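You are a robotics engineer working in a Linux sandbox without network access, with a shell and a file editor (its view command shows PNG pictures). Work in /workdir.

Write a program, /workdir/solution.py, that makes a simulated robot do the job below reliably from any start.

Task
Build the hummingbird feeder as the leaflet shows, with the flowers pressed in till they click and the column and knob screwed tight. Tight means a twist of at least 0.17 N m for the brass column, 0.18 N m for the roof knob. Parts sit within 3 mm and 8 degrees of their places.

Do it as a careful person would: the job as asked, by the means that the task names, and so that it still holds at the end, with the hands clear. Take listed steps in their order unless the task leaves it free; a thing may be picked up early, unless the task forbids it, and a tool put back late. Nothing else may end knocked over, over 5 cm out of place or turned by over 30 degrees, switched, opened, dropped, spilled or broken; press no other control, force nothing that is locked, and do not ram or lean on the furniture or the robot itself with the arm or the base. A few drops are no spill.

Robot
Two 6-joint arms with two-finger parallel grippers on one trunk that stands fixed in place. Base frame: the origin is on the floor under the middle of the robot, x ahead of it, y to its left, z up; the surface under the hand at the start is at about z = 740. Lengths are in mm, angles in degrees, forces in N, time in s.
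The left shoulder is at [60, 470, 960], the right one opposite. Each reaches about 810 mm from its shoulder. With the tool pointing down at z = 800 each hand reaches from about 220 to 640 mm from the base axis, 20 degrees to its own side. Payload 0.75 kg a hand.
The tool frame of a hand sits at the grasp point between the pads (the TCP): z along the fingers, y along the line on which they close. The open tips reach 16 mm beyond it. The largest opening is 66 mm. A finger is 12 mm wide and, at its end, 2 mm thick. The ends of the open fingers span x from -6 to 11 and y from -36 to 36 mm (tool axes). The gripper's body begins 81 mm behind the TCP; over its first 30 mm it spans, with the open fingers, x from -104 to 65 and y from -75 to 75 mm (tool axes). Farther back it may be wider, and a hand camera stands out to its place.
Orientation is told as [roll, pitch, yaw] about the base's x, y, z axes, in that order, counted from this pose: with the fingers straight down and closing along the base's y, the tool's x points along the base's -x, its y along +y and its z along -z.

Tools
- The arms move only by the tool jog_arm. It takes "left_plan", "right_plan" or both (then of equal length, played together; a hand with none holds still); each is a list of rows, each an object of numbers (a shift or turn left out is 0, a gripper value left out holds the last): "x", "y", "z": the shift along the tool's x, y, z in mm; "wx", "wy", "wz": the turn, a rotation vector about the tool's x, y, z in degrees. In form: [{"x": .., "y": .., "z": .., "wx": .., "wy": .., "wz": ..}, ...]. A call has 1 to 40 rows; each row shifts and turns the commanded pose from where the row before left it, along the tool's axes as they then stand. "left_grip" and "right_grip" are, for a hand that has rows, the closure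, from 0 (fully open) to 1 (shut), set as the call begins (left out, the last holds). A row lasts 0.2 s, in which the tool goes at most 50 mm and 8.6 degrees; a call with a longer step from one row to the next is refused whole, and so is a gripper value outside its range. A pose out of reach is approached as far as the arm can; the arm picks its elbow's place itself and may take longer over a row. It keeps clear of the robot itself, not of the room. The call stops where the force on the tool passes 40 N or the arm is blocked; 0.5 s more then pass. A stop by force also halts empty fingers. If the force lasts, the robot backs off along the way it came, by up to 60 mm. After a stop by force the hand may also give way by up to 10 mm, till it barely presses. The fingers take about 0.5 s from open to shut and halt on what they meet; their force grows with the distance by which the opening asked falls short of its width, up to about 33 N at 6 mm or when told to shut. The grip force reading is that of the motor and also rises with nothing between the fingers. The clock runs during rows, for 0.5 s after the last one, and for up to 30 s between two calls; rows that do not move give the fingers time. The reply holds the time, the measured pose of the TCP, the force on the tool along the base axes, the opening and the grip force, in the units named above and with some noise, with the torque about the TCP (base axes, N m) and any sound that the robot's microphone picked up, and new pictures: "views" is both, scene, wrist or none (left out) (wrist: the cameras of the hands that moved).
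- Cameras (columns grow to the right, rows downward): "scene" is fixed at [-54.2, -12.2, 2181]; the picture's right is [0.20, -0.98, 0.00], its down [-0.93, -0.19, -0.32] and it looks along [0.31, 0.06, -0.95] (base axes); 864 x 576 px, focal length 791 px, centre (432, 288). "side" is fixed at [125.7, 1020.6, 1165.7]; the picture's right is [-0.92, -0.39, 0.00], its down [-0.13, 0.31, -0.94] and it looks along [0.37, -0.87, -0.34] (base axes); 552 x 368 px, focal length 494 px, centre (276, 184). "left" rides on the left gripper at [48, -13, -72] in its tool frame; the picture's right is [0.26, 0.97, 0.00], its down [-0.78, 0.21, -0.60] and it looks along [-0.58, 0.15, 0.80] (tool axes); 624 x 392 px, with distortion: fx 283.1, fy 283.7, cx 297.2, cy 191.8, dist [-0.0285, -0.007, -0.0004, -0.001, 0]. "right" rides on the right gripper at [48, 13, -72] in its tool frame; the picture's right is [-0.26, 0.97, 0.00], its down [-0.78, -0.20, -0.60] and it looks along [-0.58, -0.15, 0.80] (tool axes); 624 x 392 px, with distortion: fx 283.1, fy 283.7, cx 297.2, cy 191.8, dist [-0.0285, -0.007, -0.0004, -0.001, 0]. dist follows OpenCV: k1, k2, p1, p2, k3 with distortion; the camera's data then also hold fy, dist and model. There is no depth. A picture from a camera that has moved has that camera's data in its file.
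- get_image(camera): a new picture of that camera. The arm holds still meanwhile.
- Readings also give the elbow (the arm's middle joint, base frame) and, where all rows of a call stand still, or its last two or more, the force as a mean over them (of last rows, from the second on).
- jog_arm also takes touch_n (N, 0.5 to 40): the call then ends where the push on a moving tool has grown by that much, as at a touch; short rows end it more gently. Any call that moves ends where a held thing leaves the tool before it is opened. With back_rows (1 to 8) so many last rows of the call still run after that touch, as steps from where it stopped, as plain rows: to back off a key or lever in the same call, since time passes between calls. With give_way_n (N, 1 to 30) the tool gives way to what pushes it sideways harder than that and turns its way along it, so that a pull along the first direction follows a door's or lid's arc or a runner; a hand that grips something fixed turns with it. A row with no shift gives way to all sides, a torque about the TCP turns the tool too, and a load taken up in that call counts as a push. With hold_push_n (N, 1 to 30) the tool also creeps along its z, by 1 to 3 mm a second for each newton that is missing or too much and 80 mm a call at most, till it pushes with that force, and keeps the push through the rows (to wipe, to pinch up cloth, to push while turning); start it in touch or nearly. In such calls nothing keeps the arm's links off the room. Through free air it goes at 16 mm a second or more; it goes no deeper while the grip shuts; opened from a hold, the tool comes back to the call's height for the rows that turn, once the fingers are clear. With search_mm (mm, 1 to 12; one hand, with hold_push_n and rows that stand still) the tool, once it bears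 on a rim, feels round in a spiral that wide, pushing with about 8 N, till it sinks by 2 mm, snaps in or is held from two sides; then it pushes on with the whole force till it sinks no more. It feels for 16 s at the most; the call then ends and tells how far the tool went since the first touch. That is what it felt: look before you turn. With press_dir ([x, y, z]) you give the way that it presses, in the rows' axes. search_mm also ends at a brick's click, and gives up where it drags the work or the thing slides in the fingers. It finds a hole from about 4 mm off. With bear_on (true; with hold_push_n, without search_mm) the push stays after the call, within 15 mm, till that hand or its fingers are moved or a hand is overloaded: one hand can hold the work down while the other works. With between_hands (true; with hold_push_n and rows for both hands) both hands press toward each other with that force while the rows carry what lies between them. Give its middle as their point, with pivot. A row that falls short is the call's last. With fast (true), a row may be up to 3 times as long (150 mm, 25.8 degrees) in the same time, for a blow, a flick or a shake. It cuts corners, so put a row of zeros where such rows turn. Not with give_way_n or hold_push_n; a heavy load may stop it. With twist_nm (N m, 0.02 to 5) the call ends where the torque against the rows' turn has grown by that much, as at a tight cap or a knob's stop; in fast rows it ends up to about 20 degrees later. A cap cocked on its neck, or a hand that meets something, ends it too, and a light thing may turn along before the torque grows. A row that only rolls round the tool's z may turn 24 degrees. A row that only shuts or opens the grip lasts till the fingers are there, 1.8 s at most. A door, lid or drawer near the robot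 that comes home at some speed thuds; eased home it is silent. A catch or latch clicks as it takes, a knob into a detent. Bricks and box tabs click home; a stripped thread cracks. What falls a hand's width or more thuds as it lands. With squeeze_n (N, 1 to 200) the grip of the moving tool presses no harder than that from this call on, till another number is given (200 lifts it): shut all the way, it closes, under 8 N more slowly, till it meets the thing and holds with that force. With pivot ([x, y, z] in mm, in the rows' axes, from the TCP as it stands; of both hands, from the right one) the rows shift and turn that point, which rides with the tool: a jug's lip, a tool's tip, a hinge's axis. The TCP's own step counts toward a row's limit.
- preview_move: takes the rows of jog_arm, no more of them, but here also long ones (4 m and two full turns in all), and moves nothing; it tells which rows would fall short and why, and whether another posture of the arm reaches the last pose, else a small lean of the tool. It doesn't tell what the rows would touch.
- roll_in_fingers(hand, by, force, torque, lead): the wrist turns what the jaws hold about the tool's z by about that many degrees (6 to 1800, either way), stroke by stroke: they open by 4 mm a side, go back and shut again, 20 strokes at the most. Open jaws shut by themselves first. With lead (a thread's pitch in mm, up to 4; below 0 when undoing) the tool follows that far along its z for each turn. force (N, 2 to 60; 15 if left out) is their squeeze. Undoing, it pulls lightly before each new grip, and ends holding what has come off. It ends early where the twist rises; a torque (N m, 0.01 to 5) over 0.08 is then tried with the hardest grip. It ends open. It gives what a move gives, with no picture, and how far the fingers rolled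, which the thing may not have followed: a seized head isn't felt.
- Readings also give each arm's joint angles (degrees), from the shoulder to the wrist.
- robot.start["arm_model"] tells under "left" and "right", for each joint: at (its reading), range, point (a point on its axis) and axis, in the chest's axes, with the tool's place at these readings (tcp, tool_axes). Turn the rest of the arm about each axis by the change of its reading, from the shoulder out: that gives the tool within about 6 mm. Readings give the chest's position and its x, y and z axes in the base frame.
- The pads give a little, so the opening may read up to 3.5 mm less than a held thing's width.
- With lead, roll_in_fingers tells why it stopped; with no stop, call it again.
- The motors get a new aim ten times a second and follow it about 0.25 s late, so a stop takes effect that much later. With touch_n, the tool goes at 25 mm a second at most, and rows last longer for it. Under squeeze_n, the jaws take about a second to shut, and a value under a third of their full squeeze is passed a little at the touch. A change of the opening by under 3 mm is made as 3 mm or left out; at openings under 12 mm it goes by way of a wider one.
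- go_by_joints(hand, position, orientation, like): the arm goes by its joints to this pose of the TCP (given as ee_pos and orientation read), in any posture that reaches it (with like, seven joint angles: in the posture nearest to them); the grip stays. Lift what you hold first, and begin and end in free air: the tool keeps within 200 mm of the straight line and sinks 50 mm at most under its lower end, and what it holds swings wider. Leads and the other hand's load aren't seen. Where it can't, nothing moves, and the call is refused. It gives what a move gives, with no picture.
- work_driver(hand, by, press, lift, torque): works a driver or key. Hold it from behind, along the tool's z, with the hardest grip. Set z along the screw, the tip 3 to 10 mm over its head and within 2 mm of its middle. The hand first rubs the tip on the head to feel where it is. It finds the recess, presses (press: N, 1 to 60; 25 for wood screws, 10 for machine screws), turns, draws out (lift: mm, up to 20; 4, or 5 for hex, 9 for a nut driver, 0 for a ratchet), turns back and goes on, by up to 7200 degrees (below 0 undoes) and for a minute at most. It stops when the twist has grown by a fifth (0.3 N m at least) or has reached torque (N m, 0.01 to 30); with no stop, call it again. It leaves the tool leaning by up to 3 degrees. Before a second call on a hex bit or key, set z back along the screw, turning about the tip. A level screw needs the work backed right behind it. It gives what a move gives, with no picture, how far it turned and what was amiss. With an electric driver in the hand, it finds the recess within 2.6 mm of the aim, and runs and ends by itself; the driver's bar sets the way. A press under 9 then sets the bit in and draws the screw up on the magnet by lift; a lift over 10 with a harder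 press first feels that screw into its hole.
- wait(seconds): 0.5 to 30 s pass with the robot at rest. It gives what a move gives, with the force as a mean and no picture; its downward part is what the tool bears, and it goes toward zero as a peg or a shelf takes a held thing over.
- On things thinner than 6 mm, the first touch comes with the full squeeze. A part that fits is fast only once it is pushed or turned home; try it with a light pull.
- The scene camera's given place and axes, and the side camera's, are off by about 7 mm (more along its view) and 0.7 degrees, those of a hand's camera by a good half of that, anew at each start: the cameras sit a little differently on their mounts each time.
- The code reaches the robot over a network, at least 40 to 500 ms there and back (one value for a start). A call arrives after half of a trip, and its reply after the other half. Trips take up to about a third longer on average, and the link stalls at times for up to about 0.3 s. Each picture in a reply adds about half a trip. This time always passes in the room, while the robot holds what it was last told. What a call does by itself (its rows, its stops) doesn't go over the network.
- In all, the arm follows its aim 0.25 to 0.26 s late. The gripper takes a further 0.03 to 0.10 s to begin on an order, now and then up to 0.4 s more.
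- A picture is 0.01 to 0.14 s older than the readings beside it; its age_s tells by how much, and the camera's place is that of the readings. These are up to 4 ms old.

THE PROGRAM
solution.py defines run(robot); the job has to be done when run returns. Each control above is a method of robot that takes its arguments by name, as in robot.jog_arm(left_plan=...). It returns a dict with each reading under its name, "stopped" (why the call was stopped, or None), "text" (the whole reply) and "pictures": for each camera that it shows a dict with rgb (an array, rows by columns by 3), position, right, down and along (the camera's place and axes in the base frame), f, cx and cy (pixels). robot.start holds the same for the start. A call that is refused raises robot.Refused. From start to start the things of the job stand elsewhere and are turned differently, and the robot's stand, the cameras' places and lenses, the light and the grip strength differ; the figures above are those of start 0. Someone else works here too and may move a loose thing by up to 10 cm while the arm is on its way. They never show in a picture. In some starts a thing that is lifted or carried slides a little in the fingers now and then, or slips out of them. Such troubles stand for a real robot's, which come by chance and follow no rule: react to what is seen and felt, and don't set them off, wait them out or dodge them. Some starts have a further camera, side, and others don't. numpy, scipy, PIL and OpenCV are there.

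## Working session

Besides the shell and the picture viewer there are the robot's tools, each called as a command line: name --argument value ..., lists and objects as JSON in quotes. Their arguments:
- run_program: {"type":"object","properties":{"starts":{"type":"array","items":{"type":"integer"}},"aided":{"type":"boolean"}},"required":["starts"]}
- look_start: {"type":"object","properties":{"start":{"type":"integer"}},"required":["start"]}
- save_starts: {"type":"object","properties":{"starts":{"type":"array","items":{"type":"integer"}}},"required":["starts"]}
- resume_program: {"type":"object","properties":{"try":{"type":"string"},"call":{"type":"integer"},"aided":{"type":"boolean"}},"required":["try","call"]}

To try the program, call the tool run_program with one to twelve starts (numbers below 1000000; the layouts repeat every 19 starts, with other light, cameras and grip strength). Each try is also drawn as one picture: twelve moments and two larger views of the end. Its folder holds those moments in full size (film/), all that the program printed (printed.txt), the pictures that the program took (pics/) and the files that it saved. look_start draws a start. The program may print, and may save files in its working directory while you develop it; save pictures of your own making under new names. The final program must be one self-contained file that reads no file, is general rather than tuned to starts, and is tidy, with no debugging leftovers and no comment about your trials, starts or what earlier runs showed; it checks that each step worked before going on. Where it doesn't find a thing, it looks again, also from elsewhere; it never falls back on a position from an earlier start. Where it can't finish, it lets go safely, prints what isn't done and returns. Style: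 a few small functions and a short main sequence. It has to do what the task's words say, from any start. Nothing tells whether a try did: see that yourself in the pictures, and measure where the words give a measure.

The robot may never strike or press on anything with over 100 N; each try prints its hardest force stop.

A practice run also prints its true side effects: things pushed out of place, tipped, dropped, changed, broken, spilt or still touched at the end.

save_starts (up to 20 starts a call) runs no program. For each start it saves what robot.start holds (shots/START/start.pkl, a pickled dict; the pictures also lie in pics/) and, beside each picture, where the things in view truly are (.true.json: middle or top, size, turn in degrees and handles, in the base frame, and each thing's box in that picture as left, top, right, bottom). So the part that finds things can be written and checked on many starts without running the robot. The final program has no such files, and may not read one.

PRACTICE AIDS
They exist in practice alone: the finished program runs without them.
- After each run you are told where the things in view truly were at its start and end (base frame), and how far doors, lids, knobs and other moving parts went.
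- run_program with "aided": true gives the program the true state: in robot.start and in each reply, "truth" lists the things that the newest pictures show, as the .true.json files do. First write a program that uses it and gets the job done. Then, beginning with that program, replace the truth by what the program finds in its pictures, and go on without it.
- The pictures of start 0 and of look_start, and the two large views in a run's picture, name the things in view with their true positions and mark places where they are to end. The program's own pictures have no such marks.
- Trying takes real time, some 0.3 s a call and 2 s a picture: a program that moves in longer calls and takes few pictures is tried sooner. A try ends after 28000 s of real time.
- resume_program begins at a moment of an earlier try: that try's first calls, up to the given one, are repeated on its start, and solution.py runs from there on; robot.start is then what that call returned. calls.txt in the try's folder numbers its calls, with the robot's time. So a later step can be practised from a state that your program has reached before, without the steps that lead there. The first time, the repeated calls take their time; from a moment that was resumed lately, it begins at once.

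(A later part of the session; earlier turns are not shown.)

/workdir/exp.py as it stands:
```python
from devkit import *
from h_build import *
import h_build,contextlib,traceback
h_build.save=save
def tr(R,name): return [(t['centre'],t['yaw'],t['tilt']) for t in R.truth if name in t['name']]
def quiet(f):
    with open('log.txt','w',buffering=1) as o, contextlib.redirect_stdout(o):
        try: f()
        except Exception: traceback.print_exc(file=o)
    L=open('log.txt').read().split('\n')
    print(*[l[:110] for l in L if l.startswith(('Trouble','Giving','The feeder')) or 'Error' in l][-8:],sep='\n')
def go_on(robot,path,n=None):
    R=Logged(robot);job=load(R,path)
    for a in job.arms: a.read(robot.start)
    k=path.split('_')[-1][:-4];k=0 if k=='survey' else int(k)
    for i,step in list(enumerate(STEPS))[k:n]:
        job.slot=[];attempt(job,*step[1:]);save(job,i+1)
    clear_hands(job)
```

```bash
cd /workdir; ls; wc -l src/*.py; cat dev3.py
```

```text
__pycache__
arm.py
build.py
core.py
dev.py
dev2.py
dev3.py
devkit.py
dump.py
ed.py
exp.py
final.py
final_051.py
fn.sh
geo.py
gfit.py
lg.sh
lib0.py
mont.py
old
pics
pk.py
plot.py
pv.py
runs
shots
solution.py
src
start0
sw.py
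t1.py
t10.py
t11.py
t12.py
t13.py
t14.py
t15.py
t16.py
t17.py
t18.py
t19.py
t2.py
t20.py
t21.py
t22.py
t23.py
t24.py
t25.py
t26.py
t27.py
t28.py
t29.py
t3.py
t30.py
t31.py
t32.py
t33.py
t34.py
t35.py
t36.py
t37.py
t38.py
t39.py
t39b.py
t4.py
t40.py
t41.py
t42.py
t43.py
t44.py
t45.py
t46.py
t47.py
t48.py
t49.py
t5.py
t50.py
t51.py
t52.py
t53.py
t54.py
t55.py
t56.py
t57.py
t58.py
t59.py
t6.py
t60.py
t61.py
t62.py
t63.py
t64.py
t65.py
t66.py
t67.py
t68.py
t69.py
t7.py
t8.py
t9.py
v
  205 src/a_geometry.py
  285 src/b_vision.py
  216 src/c_arm.py
   96 src/d_parts.py
  211 src/d_search.py
  209 src/e_paths.py
  253 src/f_job.py
  269 src/g_steps.py
  199 src/h_build.py
 1943 total
import sys
sys.path.insert(0,'/workdir')
from exp import *
def run(robot):
    rng=np.random.default_rng(int(robot.start['pictures']['left']['rgb'].sum()))
    drops={COLUMN,[PERCH,BASIN,COVER,ROOF,MOAT,SPACER][rng.integers(6)]}
    travel=Job.travel
    def dropping(job,arm,T,**o):
        if arm.load and arm.load.kind in drops and len(job.built)>0 and job.slot:
            drops.remove(arm.load.kind)
            path=Room(job,arm).way(T);k=int(rng.integers(1,8))
            arm.follow(path[:k]);arm.grip(arm.width+8);print('DROPPED',arm.load.kind.name,k,arm.tool()[:3,3]);arm.grip(0)
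            raise Trouble('dev drop')
        return travel(job,arm,T,**o)
    Job.travel=dropping
    if rng.integers(3)==0:
        def fake(job): job.arms[0].clicks-=1;print('FAKE POP')
        def unfake(job): job.arms[0].clicks+=1
        h_build.STEPS.insert(10,('fake',fake));h_build.STEPS.insert(12,('unfake',unfake))
    quiet(lambda: h_build.run(Logged(robot)))
```

```bash
cd /workdir; cat src/c_arm.py src/e_paths.py
```

```text
from b_vision import *  # BUILD


# ---------------------------------------------------------------- moving an arm

FINE = np.array([.04, .06, .06, .15, .1, .3])  # joint errors too small to chase
STIFFNESS = np.array([2.3, 4.8, 5.5, 1.8, 2.8, .5])  # of the joints, in N m a degree
OPEN = 66.0
PAD = pose([3.5, 0, 8])  # the middle of the gripping pads, in the tool's frame


def box(xs, ys, zs):
    axes = [np.linspace(low, high, 2 + int((high - low) / 22)) for low, high in (xs, ys, zs)]
    return np.array(list(itertools.product(*axes)))


BODY = np.concatenate([box((-30, 34), (-75, 75), (-130, -81)), box((-104, -30), (-25, 25), (-160, -100)),
                       box((34, 68), (-22, 22), (-100, -70)), box((-30, 30), (-35, 35), (-230, -130))])
FINGER_POINTS = np.concatenate([line(np.array(FINGER[0][k], float), np.array(FINGER[0][k + 4], float), 8)[:, :3] for k in range(4)]
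                               + [line(np.array([3.5, 2, 16]), np.array([-5, 28, -50]), 8)[:, :3], *FINGER])


def fingers(width):
    return np.concatenate(both_fingers(FINGER_POINTS, width))


class Arm:
    """One arm: where it truly is, and commands that allow for its joints' friction."""

    def __init__(self, robot, side):
        self.robot, self.side, self.other = robot, side, None
        self.shoulder = np.array([60, 470 if side == 'left' else -470, 960.])
        self.errors = np.zeros(15)  # of the six joints, the camera's mount and the shoulder's place
        self.balance = np.ones(3)  # of the camera's colours
        self.q = self.aim = np.array([0, 0, 90, 0, 90, 0.])
        self.slack = np.zeros(6)
        self.read(robot.start)
        self.forget_aim()
        self.stated_mount = inv(forward(self.shoulder, self.q)) @ camera_pose(robot.start['pictures'][side])
        self.load = self.hold = None  # the part in the hand and its pose in the tool's frame
        self.clicks = 0  # how many more parts were heard to snap in than to pop out

    def tool(self, q=None):
        return forward(self.shoulder + self.errors[12:], (self.q if q is None else q) + self.errors[:6])

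    def mount(self):
        return self.stated_mount @ untwist(self.errors[6:12])

    def solve(self, T, near=None):
        return backward(self.shoulder + self.errors[12:], T, self.q if near is None else near) - self.errors[:6]

    def reach_left(self, T):
        return STRETCH - norm(T[:3, 3] - HAND * T[:3, 2] - self.shoulder - self.errors[12:])

    def friction(self, q):
        """How far each joint trails its command."""
        return np.array([.2, max(.4, .003 * (norm(forward(0 * UP, q)[:2, 3]) - 120)), .3, .2, .25, .25])

    def read(self, reply):
        turn = Rotation.from_euler('xyz', reply[self.side + '_orientation'], degrees=True).as_matrix()
        rough = np.delete(reply[self.side + '_joint angles'], 2) * np.where([1, 0, 0, 1, 0, 1], -np.sign(self.shoulder[1]), 1)
        self.note_joints(backward(self.shoulder, pose(reply[self.side + '_ee_pos'], turn) @ DOWN, rough))
        self.width, self.reply = reply[self.side + '_width'], reply

    def note_joints(self, q):
        self.slack, self.q = np.clip(self.slack - (q - self.q), -self.friction(q), self.friction(q)), q

    def call(self, control, **options):
        try:
            reply = getattr(self.robot, control)(**options)
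        except self.robot.Refused as refusal:
            self.forget_aim()
            raise Trouble(f'the robot refused: {refusal}')
        if self.side + '_ee_pos' in reply:
            self.read(reply)
            self.other.read(reply)
        self.robot.note(self, reply)  # DEV
        self.clicks += sum(-1 if sound == 'pop' else 1 for sound in re.findall(r'\b(snap|click|pop)\b', reply['text']))
        return reply

    def forget_aim(self):
        """To be called when the robot has set the command to where the hand is."""
        self.aim, self.slack = self.q, np.zeros(6)

    def rows_to(self, aim):
        """The rows that take the command to these joint angles."""
        A, B = forward(self.shoulder, self.aim), forward(self.shoulder, aim)
        x = twist(inv(A) @ B)
        n = 1 + int(max(norm(x[:3]) / 45, norm(x[3:]) / 8))
        stops = [untwist(x * k / n) for k in range(n + 1)]
        self.aim, self.slack = aim, self.slack + aim - self.aim
        return [dict(zip(('x', 'y', 'z', 'wx', 'wy', 'wz'), twist(inv(C) @ D).tolist())) for C, D in zip(stops, stops[1:])]

    def sag(self):
        """By how much the command leads the joints, other than for friction or for a hard push."""
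        force = np.array(self.force())
        return self.aim - self.q - self.slack + self.yielding(force * (1 - 12 / max(12, norm(force))))

    def follow(self, goals, gain=1.0, **options):
        """Takes the joints through these angles, each command leading its goal by the friction."""
        rows, last, lead, sag = [], self.q, self.slack, self.sag()
        for goal in goals:
            way = goal - last
            needed = .8 * self.friction(goal) * np.tanh(way / FINE)
            lead = np.where((np.abs(way) > FINE) & (lead * np.sign(way) > np.abs(needed)), lead, needed)
            rows += self.rows_to(last + gain * way + sag + lead)
            last = goal
        driven = np.ptp([self.q, *goals], axis=0) > 2 * FINE
        self.jog(rows, **options)
        if self.aim is not self.q:  # a joint that went farther than meant has taken up its slack all the same
            self.slack = self.slack + (lead - self.slack) * (driven & ((lead - self.slack) * lead > 0)) * [.5, 1, .5, .5, .5, .5]

    def push(self, shift=(0, 0, 0), turn=(0, 0, 0), step=10.0, **options):
        """Shifts and turns the command in the base's axes, however the hand follows."""
        A = self.tool(self.aim)
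        B = pose(A[:3, 3] + shift, turn) @ pose(turn=A[:3, :3])
        return self.jog([row for T in between(A, B, step) for row in self.rows_to(self.solve(T, self.aim))], **options)

    def yielding(self, force):
        """By how much the joints' command has to lead for the tip to exert a force."""
        travel = np.array([self.tip(self.tool(self.q + np.degrees(e) / 1000)) for e in np.eye(6)]) - self.tip(self.tool())
        return travel @ force / STIFFNESS

    def steer(self, aim):
        """Eases the command over to these joint angles."""
        self.jog([row for step in np.linspace(self.aim, aim, 4)[1:] for row in self.rows_to(step)])

    def press(self, force):
        """Presses straight down by so many newtons more, giving way to a hard push from the side."""
        side = np.array(self.force()[:2])
        self.steer(self.aim + self.yielding(np.r_[.4 * side * (1 - 9 / max(9, norm(side))), -force]))

    def ease(self, lead, slack):
        """Ends a press, going back to the command's earlier lead. It goes in steps, as the robot may have given way by itself."""
        goal = self.q + lead + self.yielding(-2 * UP)
        for aim in np.linspace(self.aim, goal, 2 + int(np.abs(goal - self.aim)[:3].max() / .9))[1:]:
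            self.steer(aim)
            if self.force()[2] < 3:
                break
        self.slack = slack

    def roll(self, angle, **options):
        """Turns the last joint alone, clockwise as the hand sees it."""
        n = 1 + int(abs(angle) / (12 if options else 22))
        self.aim = self.aim + np.eye(6)[5] * angle
        self.jog([{'wz': float(angle / n)}] * n, **options)

    def force(self):
        return self.reply[self.side + '_wrist_force']

    def squeezing(self):
        return self.reply[self.side + '_finger_force'] > 7

    def twist(self):
        """The torque that resists such a turn."""
        return -forward(self.shoulder, self.q)[:3, 2] @ self.reply[self.side + '_moment']

    def jog(self, rows, opening=None, **options):
        """Plays rows."""
        if opening is not None:
            options[self.side + '_grip'] = float(np.clip(1 - opening / OPEN, 0, 1))
        for k in range(0, len(rows), 40):
            reply = self.call('jog_arm', **{self.side + '_plan': rows[k:k + 40]}, **options)
            if reply['stopped'] or 'short' in reply['text'] or 'hold_push_n' in options:
                self.robot.remarks(reply) and print('  jog:', self.side, self.robot.remarks(reply)[:260])  # DEV
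                self.forget_aim()
            if reply['stopped'] and not {'twist_nm', 'touch_n'} & set(options):
                raise Trouble(f"the {self.side} hand was stopped: {reply['stopped']}")

    def move(self, T, step=30.0, **options):
        """Goes straight to a pose of the tool."""
        goals = [self.q]
        for P in between(self.tool(), T, step):
            goals.append(self.solve(P, goals[-1]))
        self.follow(goals[1:], **options)

    def tip(self, T):
        """Where the load's origin, or else the middle of the pads, is with the tool at T."""
        return (T @ (self.hold if self.load else PAD))[:3, 3]

    def miss(self, T):
        """The shift of the tip and the turn, in the base's axes, by which the tool is off a pose."""
        now = self.tool()
        return np.r_[self.tip(now) - self.tip(T), twist(now @ inv(T))[3:]]

    def settle(self, T, across=.8, height=2.0, tries=6):
        """Corrects until the tip is this near to its place, or until something is in the way; returns the miss."""
        lag = lambda: self.tool(self.aim - self.slack)[:3, 3] - self.tool()[:3, 3]
        start = lag()
        for _ in range(tries):
            miss = self.miss(T)
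            near = norm(miss[:2]) < across and abs(miss[2]) < height and norm(miss[3:]) < across + .3
            landed = miss[2] > height and self.force()[2] > 9
            if near or landed or norm(lag() - start) > 15 and norm(miss[:3]) > 2:
                break
            self.follow([self.solve(T)], gain=.75)
        return self.miss(T)[:3]

    def grip(self, opening, squeeze=200):
        self.jog([{}], opening=opening, squeeze_n=squeeze)

    def look(self):
        view = View(self, self.call('get_image', camera=self.side)['pictures'][self.side])
        view.other_hand = finger_lumps(self.other.width) + [Lump(BODY)], self.other.tool()
        self.note_joints(view.q)
        return view

    def points(self, q, whole=True):
        """Points all over the forearm and the hand, in the base frame; the whole includes the fingers and the load."""
        T = self.tool(q)
        elbow = self.shoulder + apply(spin('z', q[0]) @ spin('y', q[1]), ELBOW)
        points = [apply(T, BODY), line(elbow, apply(T, -HAND * UP), 8)[:, :3] - 25 * UP]
        if whole:
            points += [apply(T, fingers(self.width))]
            points += [apply(T @ self.hold, self.load.kind.skin)] if self.load else []
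        return np.concatenate(points)
from d_search import *  # BUILD


# ---------------------------------------------------------------- finding a way

USUAL = np.array([0, 0, 90, 0, 60, 0])
CRUISE = 800.0  # the loose parts are lower than this


def heading(arm, point, tilt=0.0, swing=0.0, roll=0.0):
    """The tool at a point: tilted from straight down to point away from the shoulder, swung sideways, rolled about itself."""
    point = np.array(point, float)
    return pose(point) @ spin('z', bearing(point - arm.shoulder) + swing) @ spin('y', -tilt) @ DOWN @ spin('z', roll + swing)


def facing(arm, point, distance, *angles):
    """The pose from which the hand's camera sees a point well."""
    return heading(arm, point, *angles) @ pose([.3 * distance, 0, -distance])


def steady(q):
    """Whether the wrist is well away from being straight and from the shoulder's axis, where small moves take large turns."""
    wrist = apply(forward(0 * UP, q), -HAND * UP)
    return q[4] > 15 and abs(q[3]) < 100 and norm(wrist[:2]) > 110


def strain(arm, T):
    """How awkward a pose is for an arm: 0 if it is easy, infinite if it is out of reach."""
    spare = arm.reach_left(T)
    if spare < 7 or T[2, 2] > -.3:
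        return np.inf
    q = arm.solve(T, USUAL)
    if (q < LOWEST).any() or (q > HIGHEST).any() or not steady(q):
        return np.inf
    return max(0, 45 - spare) ** 2 / 60 + max(0, 35 - q[4]) + max(0, abs(q[5]) - 60) / 10 + max(0, abs(q[3]) - 45) / 10


class Room:
    """What a moving hand has to keep away from."""

    def __init__(self, job, arm, but=None):
        self.arm, self.edge, self.wall, self.floor, self.failed = arm, job.edge, job.wall, job.floor, job.failed
        self.things = cKDTree(np.concatenate([job.clutter] + [part.points() for part in job.loose + job.built if part not in (arm.load, arm.other.load, but)]))
        self.partner = cKDTree(arm.other.points(arm.other.q))

    def gap(self, points, most=60):
        return min(most, self.things.query(points, distance_upper_bound=most)[0].min())

    def wall_gap(self, points):
        """The room left to the leaflets, which lean back, and to the robot's stand."""
        x, z = points[:, 0], points[:, 2]
        return min((self.wall + .25 * (z - TABLE) - x).min(), np.maximum(x - 200, z - 880).min())

    def gaps(self, points):
        """The room left to the things, the other arm, the floor of this move and the walls."""
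        return np.array([self.gap(points), min(90, self.partner.query(points, distance_upper_bound=90)[0].min()) - 25,
                         points[:, 2].min() - self.floor, self.wall_gap(points)])

    def hardship(self, T, width, above):
        """How awkward and how cramped it is for the hand to come down to a pose, and whether that has failed before."""
        cost = strain(self.arm, T)
        if cost == np.inf:
            return cost
        tips, body = apply(T, fingers(width)), self.arm.points(self.arm.solve(T, USUAL), whole=False)
        swept = np.concatenate([body] + [apply(P, BODY) for P in (T @ lift(-60), lift(above) @ T)])
        near = [min(self.gap(points, 26), points[:, 2].min() - TABLE + spare) for points, spare in ((tips, 9), (swept, 5))]
        return (max(cost, strain(self.arm, lift(above) @ T)) + 1.5 * max(0, 11 - near[0]) ** 2 + .2 * max(0, 26 - near[1]) ** 2
                + .2 * max(0, 10 - self.wall_gap(body)) ** 2 + 25 * sum(norm((T - F) * [70, 70, 70, 1]) < 25 for F in self.failed))

    def raised(self, T, height, pull):
        """A pose at this height over T, drawn toward the shoulder as far as the reach demands and by `pull` more."""
        T = lift(max(0, height - T[2, 3])) @ T
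        wrist = T[:3, 3] - HAND * T[:3, 2] - self.arm.shoulder
        excess = norm(wrist[:2]) - np.sqrt((STRETCH - 15) ** 2 - wrist[2] ** 2)
        return pose(-unit(wrist * [1, 1, 0]) * max(excess + max(0, pull), pull)) @ T

    def way(self, goal):
        """Joint angles that lead from where the arm is to a pose."""
        arm, start, found = self.arm, self.arm.tool(), []
        if arm.reach_left(goal) < 0 or goal[2, 2] > -.2:
            raise NoWay(f'the {arm.side} hand does not reach that far')
        end = arm.solve(goal, USUAL)
        if self.gap(arm.points(end, whole=False)) < 7:
            raise NoWay(f'no room for the {arm.side} hand')
        ends = np.minimum(self.gaps(arm.points(arm.q)), self.gaps(arm.points(end))) - 2
        inward = [(-110, 0)] * bool(arm.load and start[0, 3] < self.edge + 70)  # takes a load away from the table's edge
        for pulls, height in itertools.product(inward + [(0, 0), (0, 80), (80, 0), (90, 90), (180, 180)], (0, 880, 940, 1000, 1060, 1120)):
            over = [self.raised(T, height, pull) for T, pull in zip((start, goal), pulls)]
            stops = [arm.q, arm.solve(over[0]), arm.solve(over[1], end), end]
            if (height or any(pulls)) and not all(map(steady, stops[1:3])):
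                continue
            path = [q for a, b in zip(stops, stops[1:]) for q in np.linspace(a, b, 2 + int(np.abs((b - a) * [1, 1, 1, .5, .5, .4]).max() / 3))[1:]]
            away = [min(norm((arm.tool(q) - T)[:3, 3]) for T in (start, goal)) for q in path]
            gaps = np.array([self.gaps(arm.points(q)) for q in path])
            spare = (gaps - np.minimum(25, ends + np.outer(np.minimum(np.array(away) / 6, 16), [1, 0, 0, 0]))).min()
            if spare >= 0:
                return path
            if (gaps > np.minimum(12, ends - 10)).all():
                found.append((spare - len(path) / 20, path))
        if not found:
            raise NoWay(f'no free way for the {arm.side} hand')
        return max(found, key=first)[1]


# ---------------------------------------------------------------- choosing grasps and places

TILTS = np.arange(-180, 180, 5)
RELAY = 40  # the cost of putting a part down to grip it anew


def turned(T, sides):
    return [T @ spin('z', angle) for angle in np.arange(0, 360, 360 / (sides or 24))]


def facets(kind, T):
    """A part's frame, turned about its axis in all the ways in which the fingers can close along y."""
    if kind.lying and 25 < lean(T) < 160:
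        return turned(T @ spin('z', bearing(T[2, :2])), 2)
    return [T @ spin('z', angle) for angle in kind.faces]


def lane(job, sites):
    """The foot's way from where it is to each of these sites."""
    now = job.foot.pose[:2, 3]
    return now + np.linspace(0, 1, 15)[:, None, None] * (sites - now)


def leeway(job, kind, spots, sites):
    """How much farther than needed a part at these spots is from the feeder at these sites, and from its way there."""
    to_site, to_lane = norm(spots - sites, axis=1), norm(spots - lane(job, sites), axis=2)
    size = max(kind.radius, kind.height / 2)
    needed = {MOAT: 105, SPACER: 110, PERCH: 146, COLUMN: 145}.get(kind, 130 if kind.small else kind.radius + 86)
    return np.minimum(to_site - needed, to_lane.min(0) + 1 - np.minimum(size + 72, np.maximum(to_lane[0], size + 60)))


def building_site(job):
    """Where the feeder is best built: both hands reach it, one of them from straight above, and little is in the way."""
    sites = np.array([job.foot.pose[:2, 3], *itertools.product(np.arange(job.edge + 65, job.wall - 75, 5), range(-200, 201, 5))])
    far = np.array([norm(sites - arm.shoulder[:2], axis=1) for arm in job.arms])
    room = cKDTree(job.clutter[:, :2]).query(lane(job, sites))[0]
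    cost = (np.maximum(0, far.min(0) - 512) ** 2 / 8 + np.maximum(0, far.max(0) - 630) ** 2 / 100
            + norm((sites - sites[0]) * [5 if job.covered() else 1, 1], axis=1) / 10 + 3 * np.maximum(0, np.minimum(72, room[0]) - room.min(0)) ** 2)
    for part in job.beside():
        spare = leeway(job, part.kind, part.middle()[:2], sites)
        cost += np.where(spare < 0, 20 - 3 * spare if job.covered() else {FLOWER: 20, COLUMN: 60}.get(part.kind, 30), np.maximum(0, 15 - spare) / 2)
    print('  site', sites[0], '->', sites[cost.argmin()], far[:, cost.argmin()].round(), cost.min().round(), 'room', room[:, cost.argmin()].min().round())  # DEV
    return sites[cost.argmin()]


def free_places(job, part, tilt, step):
    """Poses in which a part can be put down at this tilt: for every step of its turn, two near each arm."""
    kind, places = part.kind, []
    others = cKDTree(np.concatenate([job.clutter] + [other.points() for other in job.loose + job.built if other is not part])[:, :2])
    spots = np.array(list(itertools.product(np.arange(job.edge, job.wall, 10), range(-450, 451, 10))))
    for T in (kind.resting(tilt, yaw) for yaw in range(0, 360, step)):
        axis = spots[:, None] + apply(T, np.outer([.15, .5, .85], kind.height * UP))[:, :2]
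        room = np.min([others.query(axis)[0], axis[..., 0] - job.edge + 8, job.wall - axis[..., 0] - 10], axis=(0, 2)) - kind.radius
        room = np.minimum(room, leeway(job, kind, spots, job.site[None]) + 5)
        for arm in job.arms:
            merit = np.minimum(room, 50) - norm(spots - job.site, axis=1) / 12 - np.maximum(0, norm(spots - arm.shoulder[:2], axis=1) - 500) / 4
            merit[room < 12] = -np.inf
            for _ in range(2 if tilt else 3):
                if merit.max() > -np.inf:
                    places.append(pose([*spots[merit.argmax()], 0]) @ T)
                    merit[norm(spots - spots[merit.argmax()], axis=1) < 80] = -np.inf
    return places


def rests(job, part, tilts):
    """Ways to put a part down at these tilts, each given as the frames in which it can be gripped there."""
    return [facets(part.kind, T) if tilt else turned(T, 12) for tilt in tilts for T in free_places(job, part, tilt, 45 if tilt else 360)]


def plan(job, part, goals, above, preference=lambda tilts: abs(tilts) / 5):
    """The arm to take a part with, the tool's poses for taking it and for delivering it, and whether that is at one of the goals.

    If no grasp serves well both where the part lies and at a goal, it is first brought to a free place on the table.
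    """
    kind, rooms = part.kind, [Room(job, arm, but=part) for arm in job.arms]

    def costs(frames, above):
        table = np.array([[[room.hardship(F @ part.grasp(tilt), part.width + 9, above) for F in frames] for tilt in TILTS] for room in rooms])
        return table.min(2), np.array(frames)[table.argmin(2)]

    (here, frames), (there, ends) = costs(facets(kind, part.pose), 40), costs(goals, above)
    there += preference(TILTS)
    routes = [(here + there, ends)]
    if (here + there).min() > here.min() + there.min() + RELAY and part in job.loose:
        stops = [costs(rest, 35) for rest in rests(job, part, {0, kind.lying * (lean(part.pose) > 25)})]
        onward = [(cost + there).min() for cost, stop in stops]
        onward = [min([last] + [(cost + other).min() + RELAY + rest for (other, _), rest in zip(stops, onward)]) for (cost, _), last in zip(stops, onward)]
        routes += [(here + cost + RELAY + rest, stop) for (cost, stop), rest in zip(stops, onward)]
    total, goals = min(routes, key=lambda route: route[0].min())
    best = np.unravel_index(total.argmin(), total.shape)
    if total[best] > 400:
        raise Trouble(f'no way to grasp the {kind.name}')
    arm, grasp = job.arms[best[0]], part.grasp(TILTS[best[1]])
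    print('  plan', kind.name, arm.side, 'tilt', TILTS[best[1]], 'final' if goals is ends else 'RELAY', goals[best][:3, 3].round(), 'cost %.0f here %.0f' % (total[best], here[best]))  # DEV
    return arm, frames[best] @ grasp, goals[best] @ grasp, goals is ends


def vantages(job, arm, point, distance, tilts, side):
    """The best poses from which this arm looks at a point, swung about so far to one side, with the hand clear of everything."""
    room, options = Room(job, arm), []
    for tilt, swing, back in itertools.product(tilts, range(-60, 61, 15), (0, 40, 90, 160, 250)):
        T = facing(arm, point, distance + back, tilt, swing, -swing)
        if strain(arm, T) < np.inf:
            options.append((strain(arm, T) + (swing - side) ** 2 / 80 + back / 3 + 2 * max(0, 30 - room.gaps(arm.points(arm.solve(T, USUAL))).min()), T))
    return [T for cost, T in sorted(options, key=first)[:6]]
```

```bash
cd /workdir; cat src/f_job.py
```

```text
from e_paths import *  # BUILD


# ---------------------------------------------------------------- knowing where things are

SURVEY = [((400, -30), 20, 0, 0), ((490, 70), 27, 28, 55), ((340, 110), 20, -90, -60), ((400, 200), 18, 75, 100), ((520, 260), 27, -22, -30),
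          ((350, 330), -10, 0, -100), ((450, 400), 24, -65, 40), ((500, 500), 21, 45, -45), ((360, 500), -8, 0, 10)]


class Job:
    """The arms, and what is known of the table: the parts, loose or built into the feeder, and what else stands there."""

    def __init__(self, robot):
        self.robot = robot
        self.arms = left, right = Arm(robot, 'left'), Arm(robot, 'right')
        left.other, right.other = right, left
        self.loose, self.built, self.clutter = [], [], np.zeros((1, 3))
        self.foot = self.busy = None  # busy is the part that was last reached for
        self.site = np.zeros(2)
        self.edge, self.wall, self.floor = 300.0, 590.0, 915.0
        self.slot = []  # where the busy part is to go: poses up its post or hole and on top of that, in the foot's frame
        self.flowers = {}  # by port, the poses of those that are pressed in, in the cover's frame
        self.failed = []  # poses of the tool from which a step went wrong

    def travel(self, arm, T, **options):
        for _ in range(3):
            if np.abs(arm.sag()).max() > 1.7:
                print('  rebase', arm.side, arm.sag().round(1))  # DEV
                arm.aim = arm.q + arm.slack
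            arm.follow(Room(self, arm).way(T), **options)
            if norm(arm.miss(T)[:3]) < 25:
                return
            print('  travel miss', arm.miss(T).round())  # DEV
        raise Trouble(f'the {arm.side} hand did not get there')

    def park(self, arm):
        T = heading(arm, (330, .9 * arm.shoulder[1], 1020))
        if norm(arm.miss(T)) > 40:
            self.travel(arm, T)

    def look_at(self, arm, point, distance, tilts, side=0):
        """A view of a point from this arm, in a list that is empty if it can't get there."""
        for T in vantages(self, arm, point, distance, tilts, side):
            with contextlib.suppress(NoWay):
                self.travel(arm, T)
                return [arm.look()]
        print('  no view from', arm.side)  # DEV
        return []

    def watch(self, arm, point):
        """Views of a point from two sides."""
        return [view for side in (-45, 45) for view in self.look_at(arm, point, 120, [45, 55], side)]

    def survey(self, offset=0):
        """Views of the whole table."""
        views = []
        for arm in self.arms:
            self.park(arm.other)
            side = np.sign(arm.shoulder[1])
            for (x, y), tilt, swing, roll in SURVEY:
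                T = facing(arm, (x - offset, side * (y + offset), TABLE), 270, tilt, side * swing, side * roll)
                while Room(self, arm).gap(apply(T, fingers(OPEN))) < 30:
                    T = T @ lift(-20)
                self.travel(arm, T)
                views.append(arm.look())
        return views

    def take_stock(self, views):
        """Finds all the parts, and sets the heights so that they stand on the table."""
        parts = search(KINDS, views)
        if len(parts) < len(KINDS):
            return False
        sag = np.median([part.pose[2, 3] for part in parts if part.kind.radius > 30]) - TABLE
        for arm in self.arms:
            arm.errors[14] -= sag
        for view in views:
            view.locate()
        for part in parts:
            part.pose = lift(-sag) @ part.pose
        self.foot, self.built, self.loose = parts[0], parts[:1], parts[1:]
        self.clutter, self.floor = clutter(views, parts), CRUISE
        self.edge = min(part.middle()[0] for part in parts) - 20
        self.wall = max(part.points()[:, 0].max() for part in parts) + 20
        return True

    def clicks(self):
        return sum(arm.clicks for arm in self.arms)

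    def covered(self):
        """Whether the parts leave no place to grip the post."""
        return len(self.built) > 3

    def on_site(self):
        """Whether the foot stands where the feeder is to be built, and while it can be turned, with a corner of its post ahead."""
        return norm(self.foot.pose[:2, 3] - self.site) < 12 and (self.covered() or abs(wrap(bearing(self.foot.pose[:, 0]) - 45, 90)) < 20)

    def beside(self):
        """The loose parts other than those that rest on the feeder."""
        return [part for part in self.loose if norm((part.middle() - self.foot.middle())[:2]) > FOOT.radius + 2]

    def badly_placed(self):
        """Whether the feeder has got too far from the shoulders, or too near to a loose part."""
        here = self.foot.pose[:2, 3]
        near, far = sorted(norm(here - arm.shoulder[:2]) for arm in self.arms)
        cramped = any(leeway(self, part.kind, part.middle()[:2], here[None]) < -22 for part in self.beside())
        return cramped or near > (534 if self.covered() else 526) or far > 710

    def next_part(self, kind):
        """The loose part of this kind that is nearest to the feeder."""
        return min((part for part in self.loose if part.kind is kind), key=lambda part: norm(part.middle() - self.foot.middle()))

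    def line_up(self, shift=HERE):
        """Sets the feeder's parts upright on one axis, each at its level; gives them as one shape."""
        x, y = (shift @ self.foot.pose)[:2, 3]
        for part in self.built:
            part.pose = pose([x, y, TABLE + part.level], bearing((shift @ part.pose)[:, 0]) * UP)
        return [Placed(solid, part.pose) for part in self.built for solid in part.kind.solids]

    def track(self, views, play=1.0, reach=7):
        """Corrects the poses of the feeder's parts and of the load, as the hand of the first view sees them; gives their scores.

        The unknowns are the load's slip, the feeder's move, the error of each further view, and each part's play on the post.
        """
        arm, count = views[0].arm, len(self.built)
        load = [(arm.load.kind.solids, views[0].tool @ arm.hold)] if arm.load else []
        tools = [view.tool if view.arm is arm else view.other_hand[1] for view in views]
        feeder = self.line_up(scan(self.line_up(), HERE, views, shifts(reach), load)[1])
        axis = lift(self.built[-1].level) @ pose(self.foot.pose[:3, 3])

        def place(x):
            (slip, *moves), own = x[:-4 * count].reshape(-1, 6), x[-4 * count:].reshape(-1, 4)
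            whole, *errors = (axis @ untwist(move) @ inv(axis) for move in moves)
            poses = [whole @ part.pose @ pose(play[:3], spin('z', play[3])[:3, :3]) for part, play in zip(self.built, own)]
            holds = [PAD @ untwist(slip) @ inv(PAD) @ arm.hold for _ in load]
            return [[error @ T for T in poses + [tool @ hold for hold in holds]] for error, tool in zip([HERE] + errors, tools)]

        def solve(x, *moves):
            start = x + np.concatenate([np.zeros(6), *map(twist, moves), np.zeros(4 * count)])
            return adjust([part.kind.solids for part in self.built] + [solids for solids, T in load], views, place, spread, start=start)

        spread = ([1, .4, 1, .5, 1.5, .5] + [3, 3, 1.5, .2, .2, 1.5] + [2, 2, 1.5, .25, .25, .25] * len(views[1:])
                  + [.25, .25, .3, 6] + [.25, .25, .3, 2.5] * (count - 1))
        spread[-2] = play
        fits = [solve(0, *[HERE] * len(views))]
        if views[1:]:
            fits.append(solve(0, HERE, *(scan(feeder, HERE, [view], sideways(view, 6), load)[1] for view in views[1:])))
        if views[1:] and load:
            x = max(fits, key=first)[2]
            off = scan(load[0][0], [poses[-1] for poses in place(x)[1:]], views[1:], shifts(6, (0, 1, 2)))[1]
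            fits.append(solve(x, inv(off), *[off] * len(views[1:])))
        _, scores, x = max(fits, key=first)
        print('  track', np.round([f[0] for f in fits], 2), x[6:12], 'other', *[x[6 * k + 6:6 * k + 9] for k in range(1, len(views))], 'hold', x[:6] if load else '', 'top', x[-4:].round(1), scores)  # DEV
        if scores[:count].max() < .44:
            raise Trouble('the feeder is not where it was')
        x[3 - 4 * count] = 0  # the post's edges tell little about the foot's turn
        poses = place(x)[0]
        for part, T in zip(self.built, poses):
            part.pose = T
        if load:
            arm.hold = inv(views[0].tool) @ poses[-1]
        return scores

    def track_turned(self, views):
        """The same, after the topmost part has been turned."""
        self.line_up()
        top = self.built[-1]
        if top.kind.sides > 4:
            yaws = turned(top.pose, 4 * top.kind.sides)[:4]
            top.pose = max((fit(top.kind.solids, T, T, views[:1], [1.5, 1.5, 1.5, .2, .2, 6]) for T in yaws), key=first)[1]
        return self.track(views, play=2)

    def check_top(self, views):
        """Makes sure that the topmost part is at its level."""
        score, top = self.track_turned(views)[-1], self.built[-1]
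        print('  top', round(score, 2), round(colour_match(top.kind, top.pose, views), 2), (top.pose[2, 3] - self.foot.pose[2, 3] - top.level).round(1))  # DEV
        if not convincing(score, .3, top.kind, top.pose, views) or top.pose[2, 3] - self.foot.pose[2, 3] - top.level > 3:
            raise Trouble(f'the {top.kind.name} does not sit at its place')

    def add(self, part, level, views):
        """Counts a part as built in, if it is seen to be at its level."""
        self.built.append(part)
        part.level = level
        try:
            self.check_top(views)
        except Trouble:
            self.built.pop()
            raise
        self.loose.remove(part)

    def engaged(self, T):
        """Whether the busy part, at this pose, is on its post or in its hole."""
        return any(norm((self.foot.pose @ place - T)[:3, 3]) < 4.5 for place in self.slot[:-1]) and lean(T) < 15

    def views_round(self, point, distance, angles):
        """Views of a point from each arm that is near enough, at these tilts and swings."""
        views = []
        for arm in self.arms:
            if not arm.load and (arm.other.load or norm((point - arm.shoulder)[:2]) < 760):
                self.park(arm.other)
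                views += [view for tilt, side in angles for view in self.look_at(arm, point, distance, [tilt, tilt + 10], side)]
        if not views:
            raise Trouble('no hand gets a view')
        return views

    def find_feeder(self):
        """Looks for the feeder round where it was."""
        views, solids = self.views_round(self.foot.middle(), 230, [(35, -25), (35, 25)]), self.line_up()
        near = [pose([x, y, 0]) for x, y in itertools.product(range(-120, 121, 24), repeat=2)]
        near = sorted(((score, shift @ T) for T in near for score, shift in [scan(solids, T, views, shifts(15))]), key=first)[-3:]
        axis = self.foot.pose
        score, shift = max((fit(solids, T @ axis @ spin('z', yaw) @ inv(axis), T @ axis, views, [5, 5, .1, .1, .1, 8], sigmas=(5, 4, 3, 2, 1.5, 1, 1))
                            for score, T in near for yaw in range(-30, 31, 15)), key=first)
        print('  found feeder', (shift @ axis)[:3, 3], twist(shift)[5].round(), round(score, 2))  # DEV
        if score > .35 and np.abs(twist(inv(axis) @ shift @ axis)).max() > 6:
            self.line_up(shift)
        self.track(views)

    def doubt(self, part):
        """The score that a find has to reach: more where something stood all along that may look like it."""
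        free = min(cKDTree(self.clutter[:, :2]).query(part.middle()[:2])[0], self.wall + 20 - part.middle()[0])
        return np.interp(free, (4, 12), (.6, .4 if part.kind.small else .52))

    def spot(self, part, views):
        """The pose of a part in these views, if they show it: where it was, in its slot, on the table, or astray on the cover."""
        for view in views:
            view.screen = self.line_up()
        score, T = max((either_way(part.kind, T, views) for T in [part.pose] + [self.foot.pose @ T for T in self.slot]), key=first)
        print('  as expected?', round(score, 2), T[:3, 3])  # DEV
        if score > (.45 if self.engaged(T) else .55):
            return T
        others = [other for other in self.loose if other is not part and part.kind.small]
        found = search([part.kind], views, others + self.built, least=self.doubt)
        print('  table', [(round(s, 2), p.middle().round()) for s, p in search.options])  # DEV
        cover = next((other for other in self.built if other.kind.name == 'cover'), None)
        if cover and part.kind.small and not found:
            flowers = [Part(FLOWER, cover.pose @ seat) for seat in self.flowers.values()]
            found = [stray for stray in search([part.kind], views, others + flowers, cover.level + 5, lambda stray: .48)
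                     if norm((stray.middle() - cover.middle())[:2]) < cover.kind.radius]
        print('  found', [(p.kind.name, p.pose[:3, 3], round(lean(p.pose)), round(p.score, 2)) for p in found],)  # DEV
        return lift(max(0, TABLE - 1 - found[0].points()[:, 2].min())) @ found[0].pose if found else None

    def find(self, part):
        """Looks for a part round where it was last, round the feeder, and all over the table."""
        places = [part.middle()] * int(norm((part.middle() - self.foot.middle())[:2]) > 60) + [self.built[-1].middle()]
        close = (self.views_round(place, 200, [(0, 0), (30, -45), (30, 45)]) for place in places)
        for views in itertools.chain(close, map(self.survey, (0, 20))):
            self.shots = views  # DEV
            T = self.spot(part, views)
            if T is not None:
                part.pose = T
                return
        part.searches += 1
        raise Trouble(f'the {part.kind.name} is nowhere to be seen')
```

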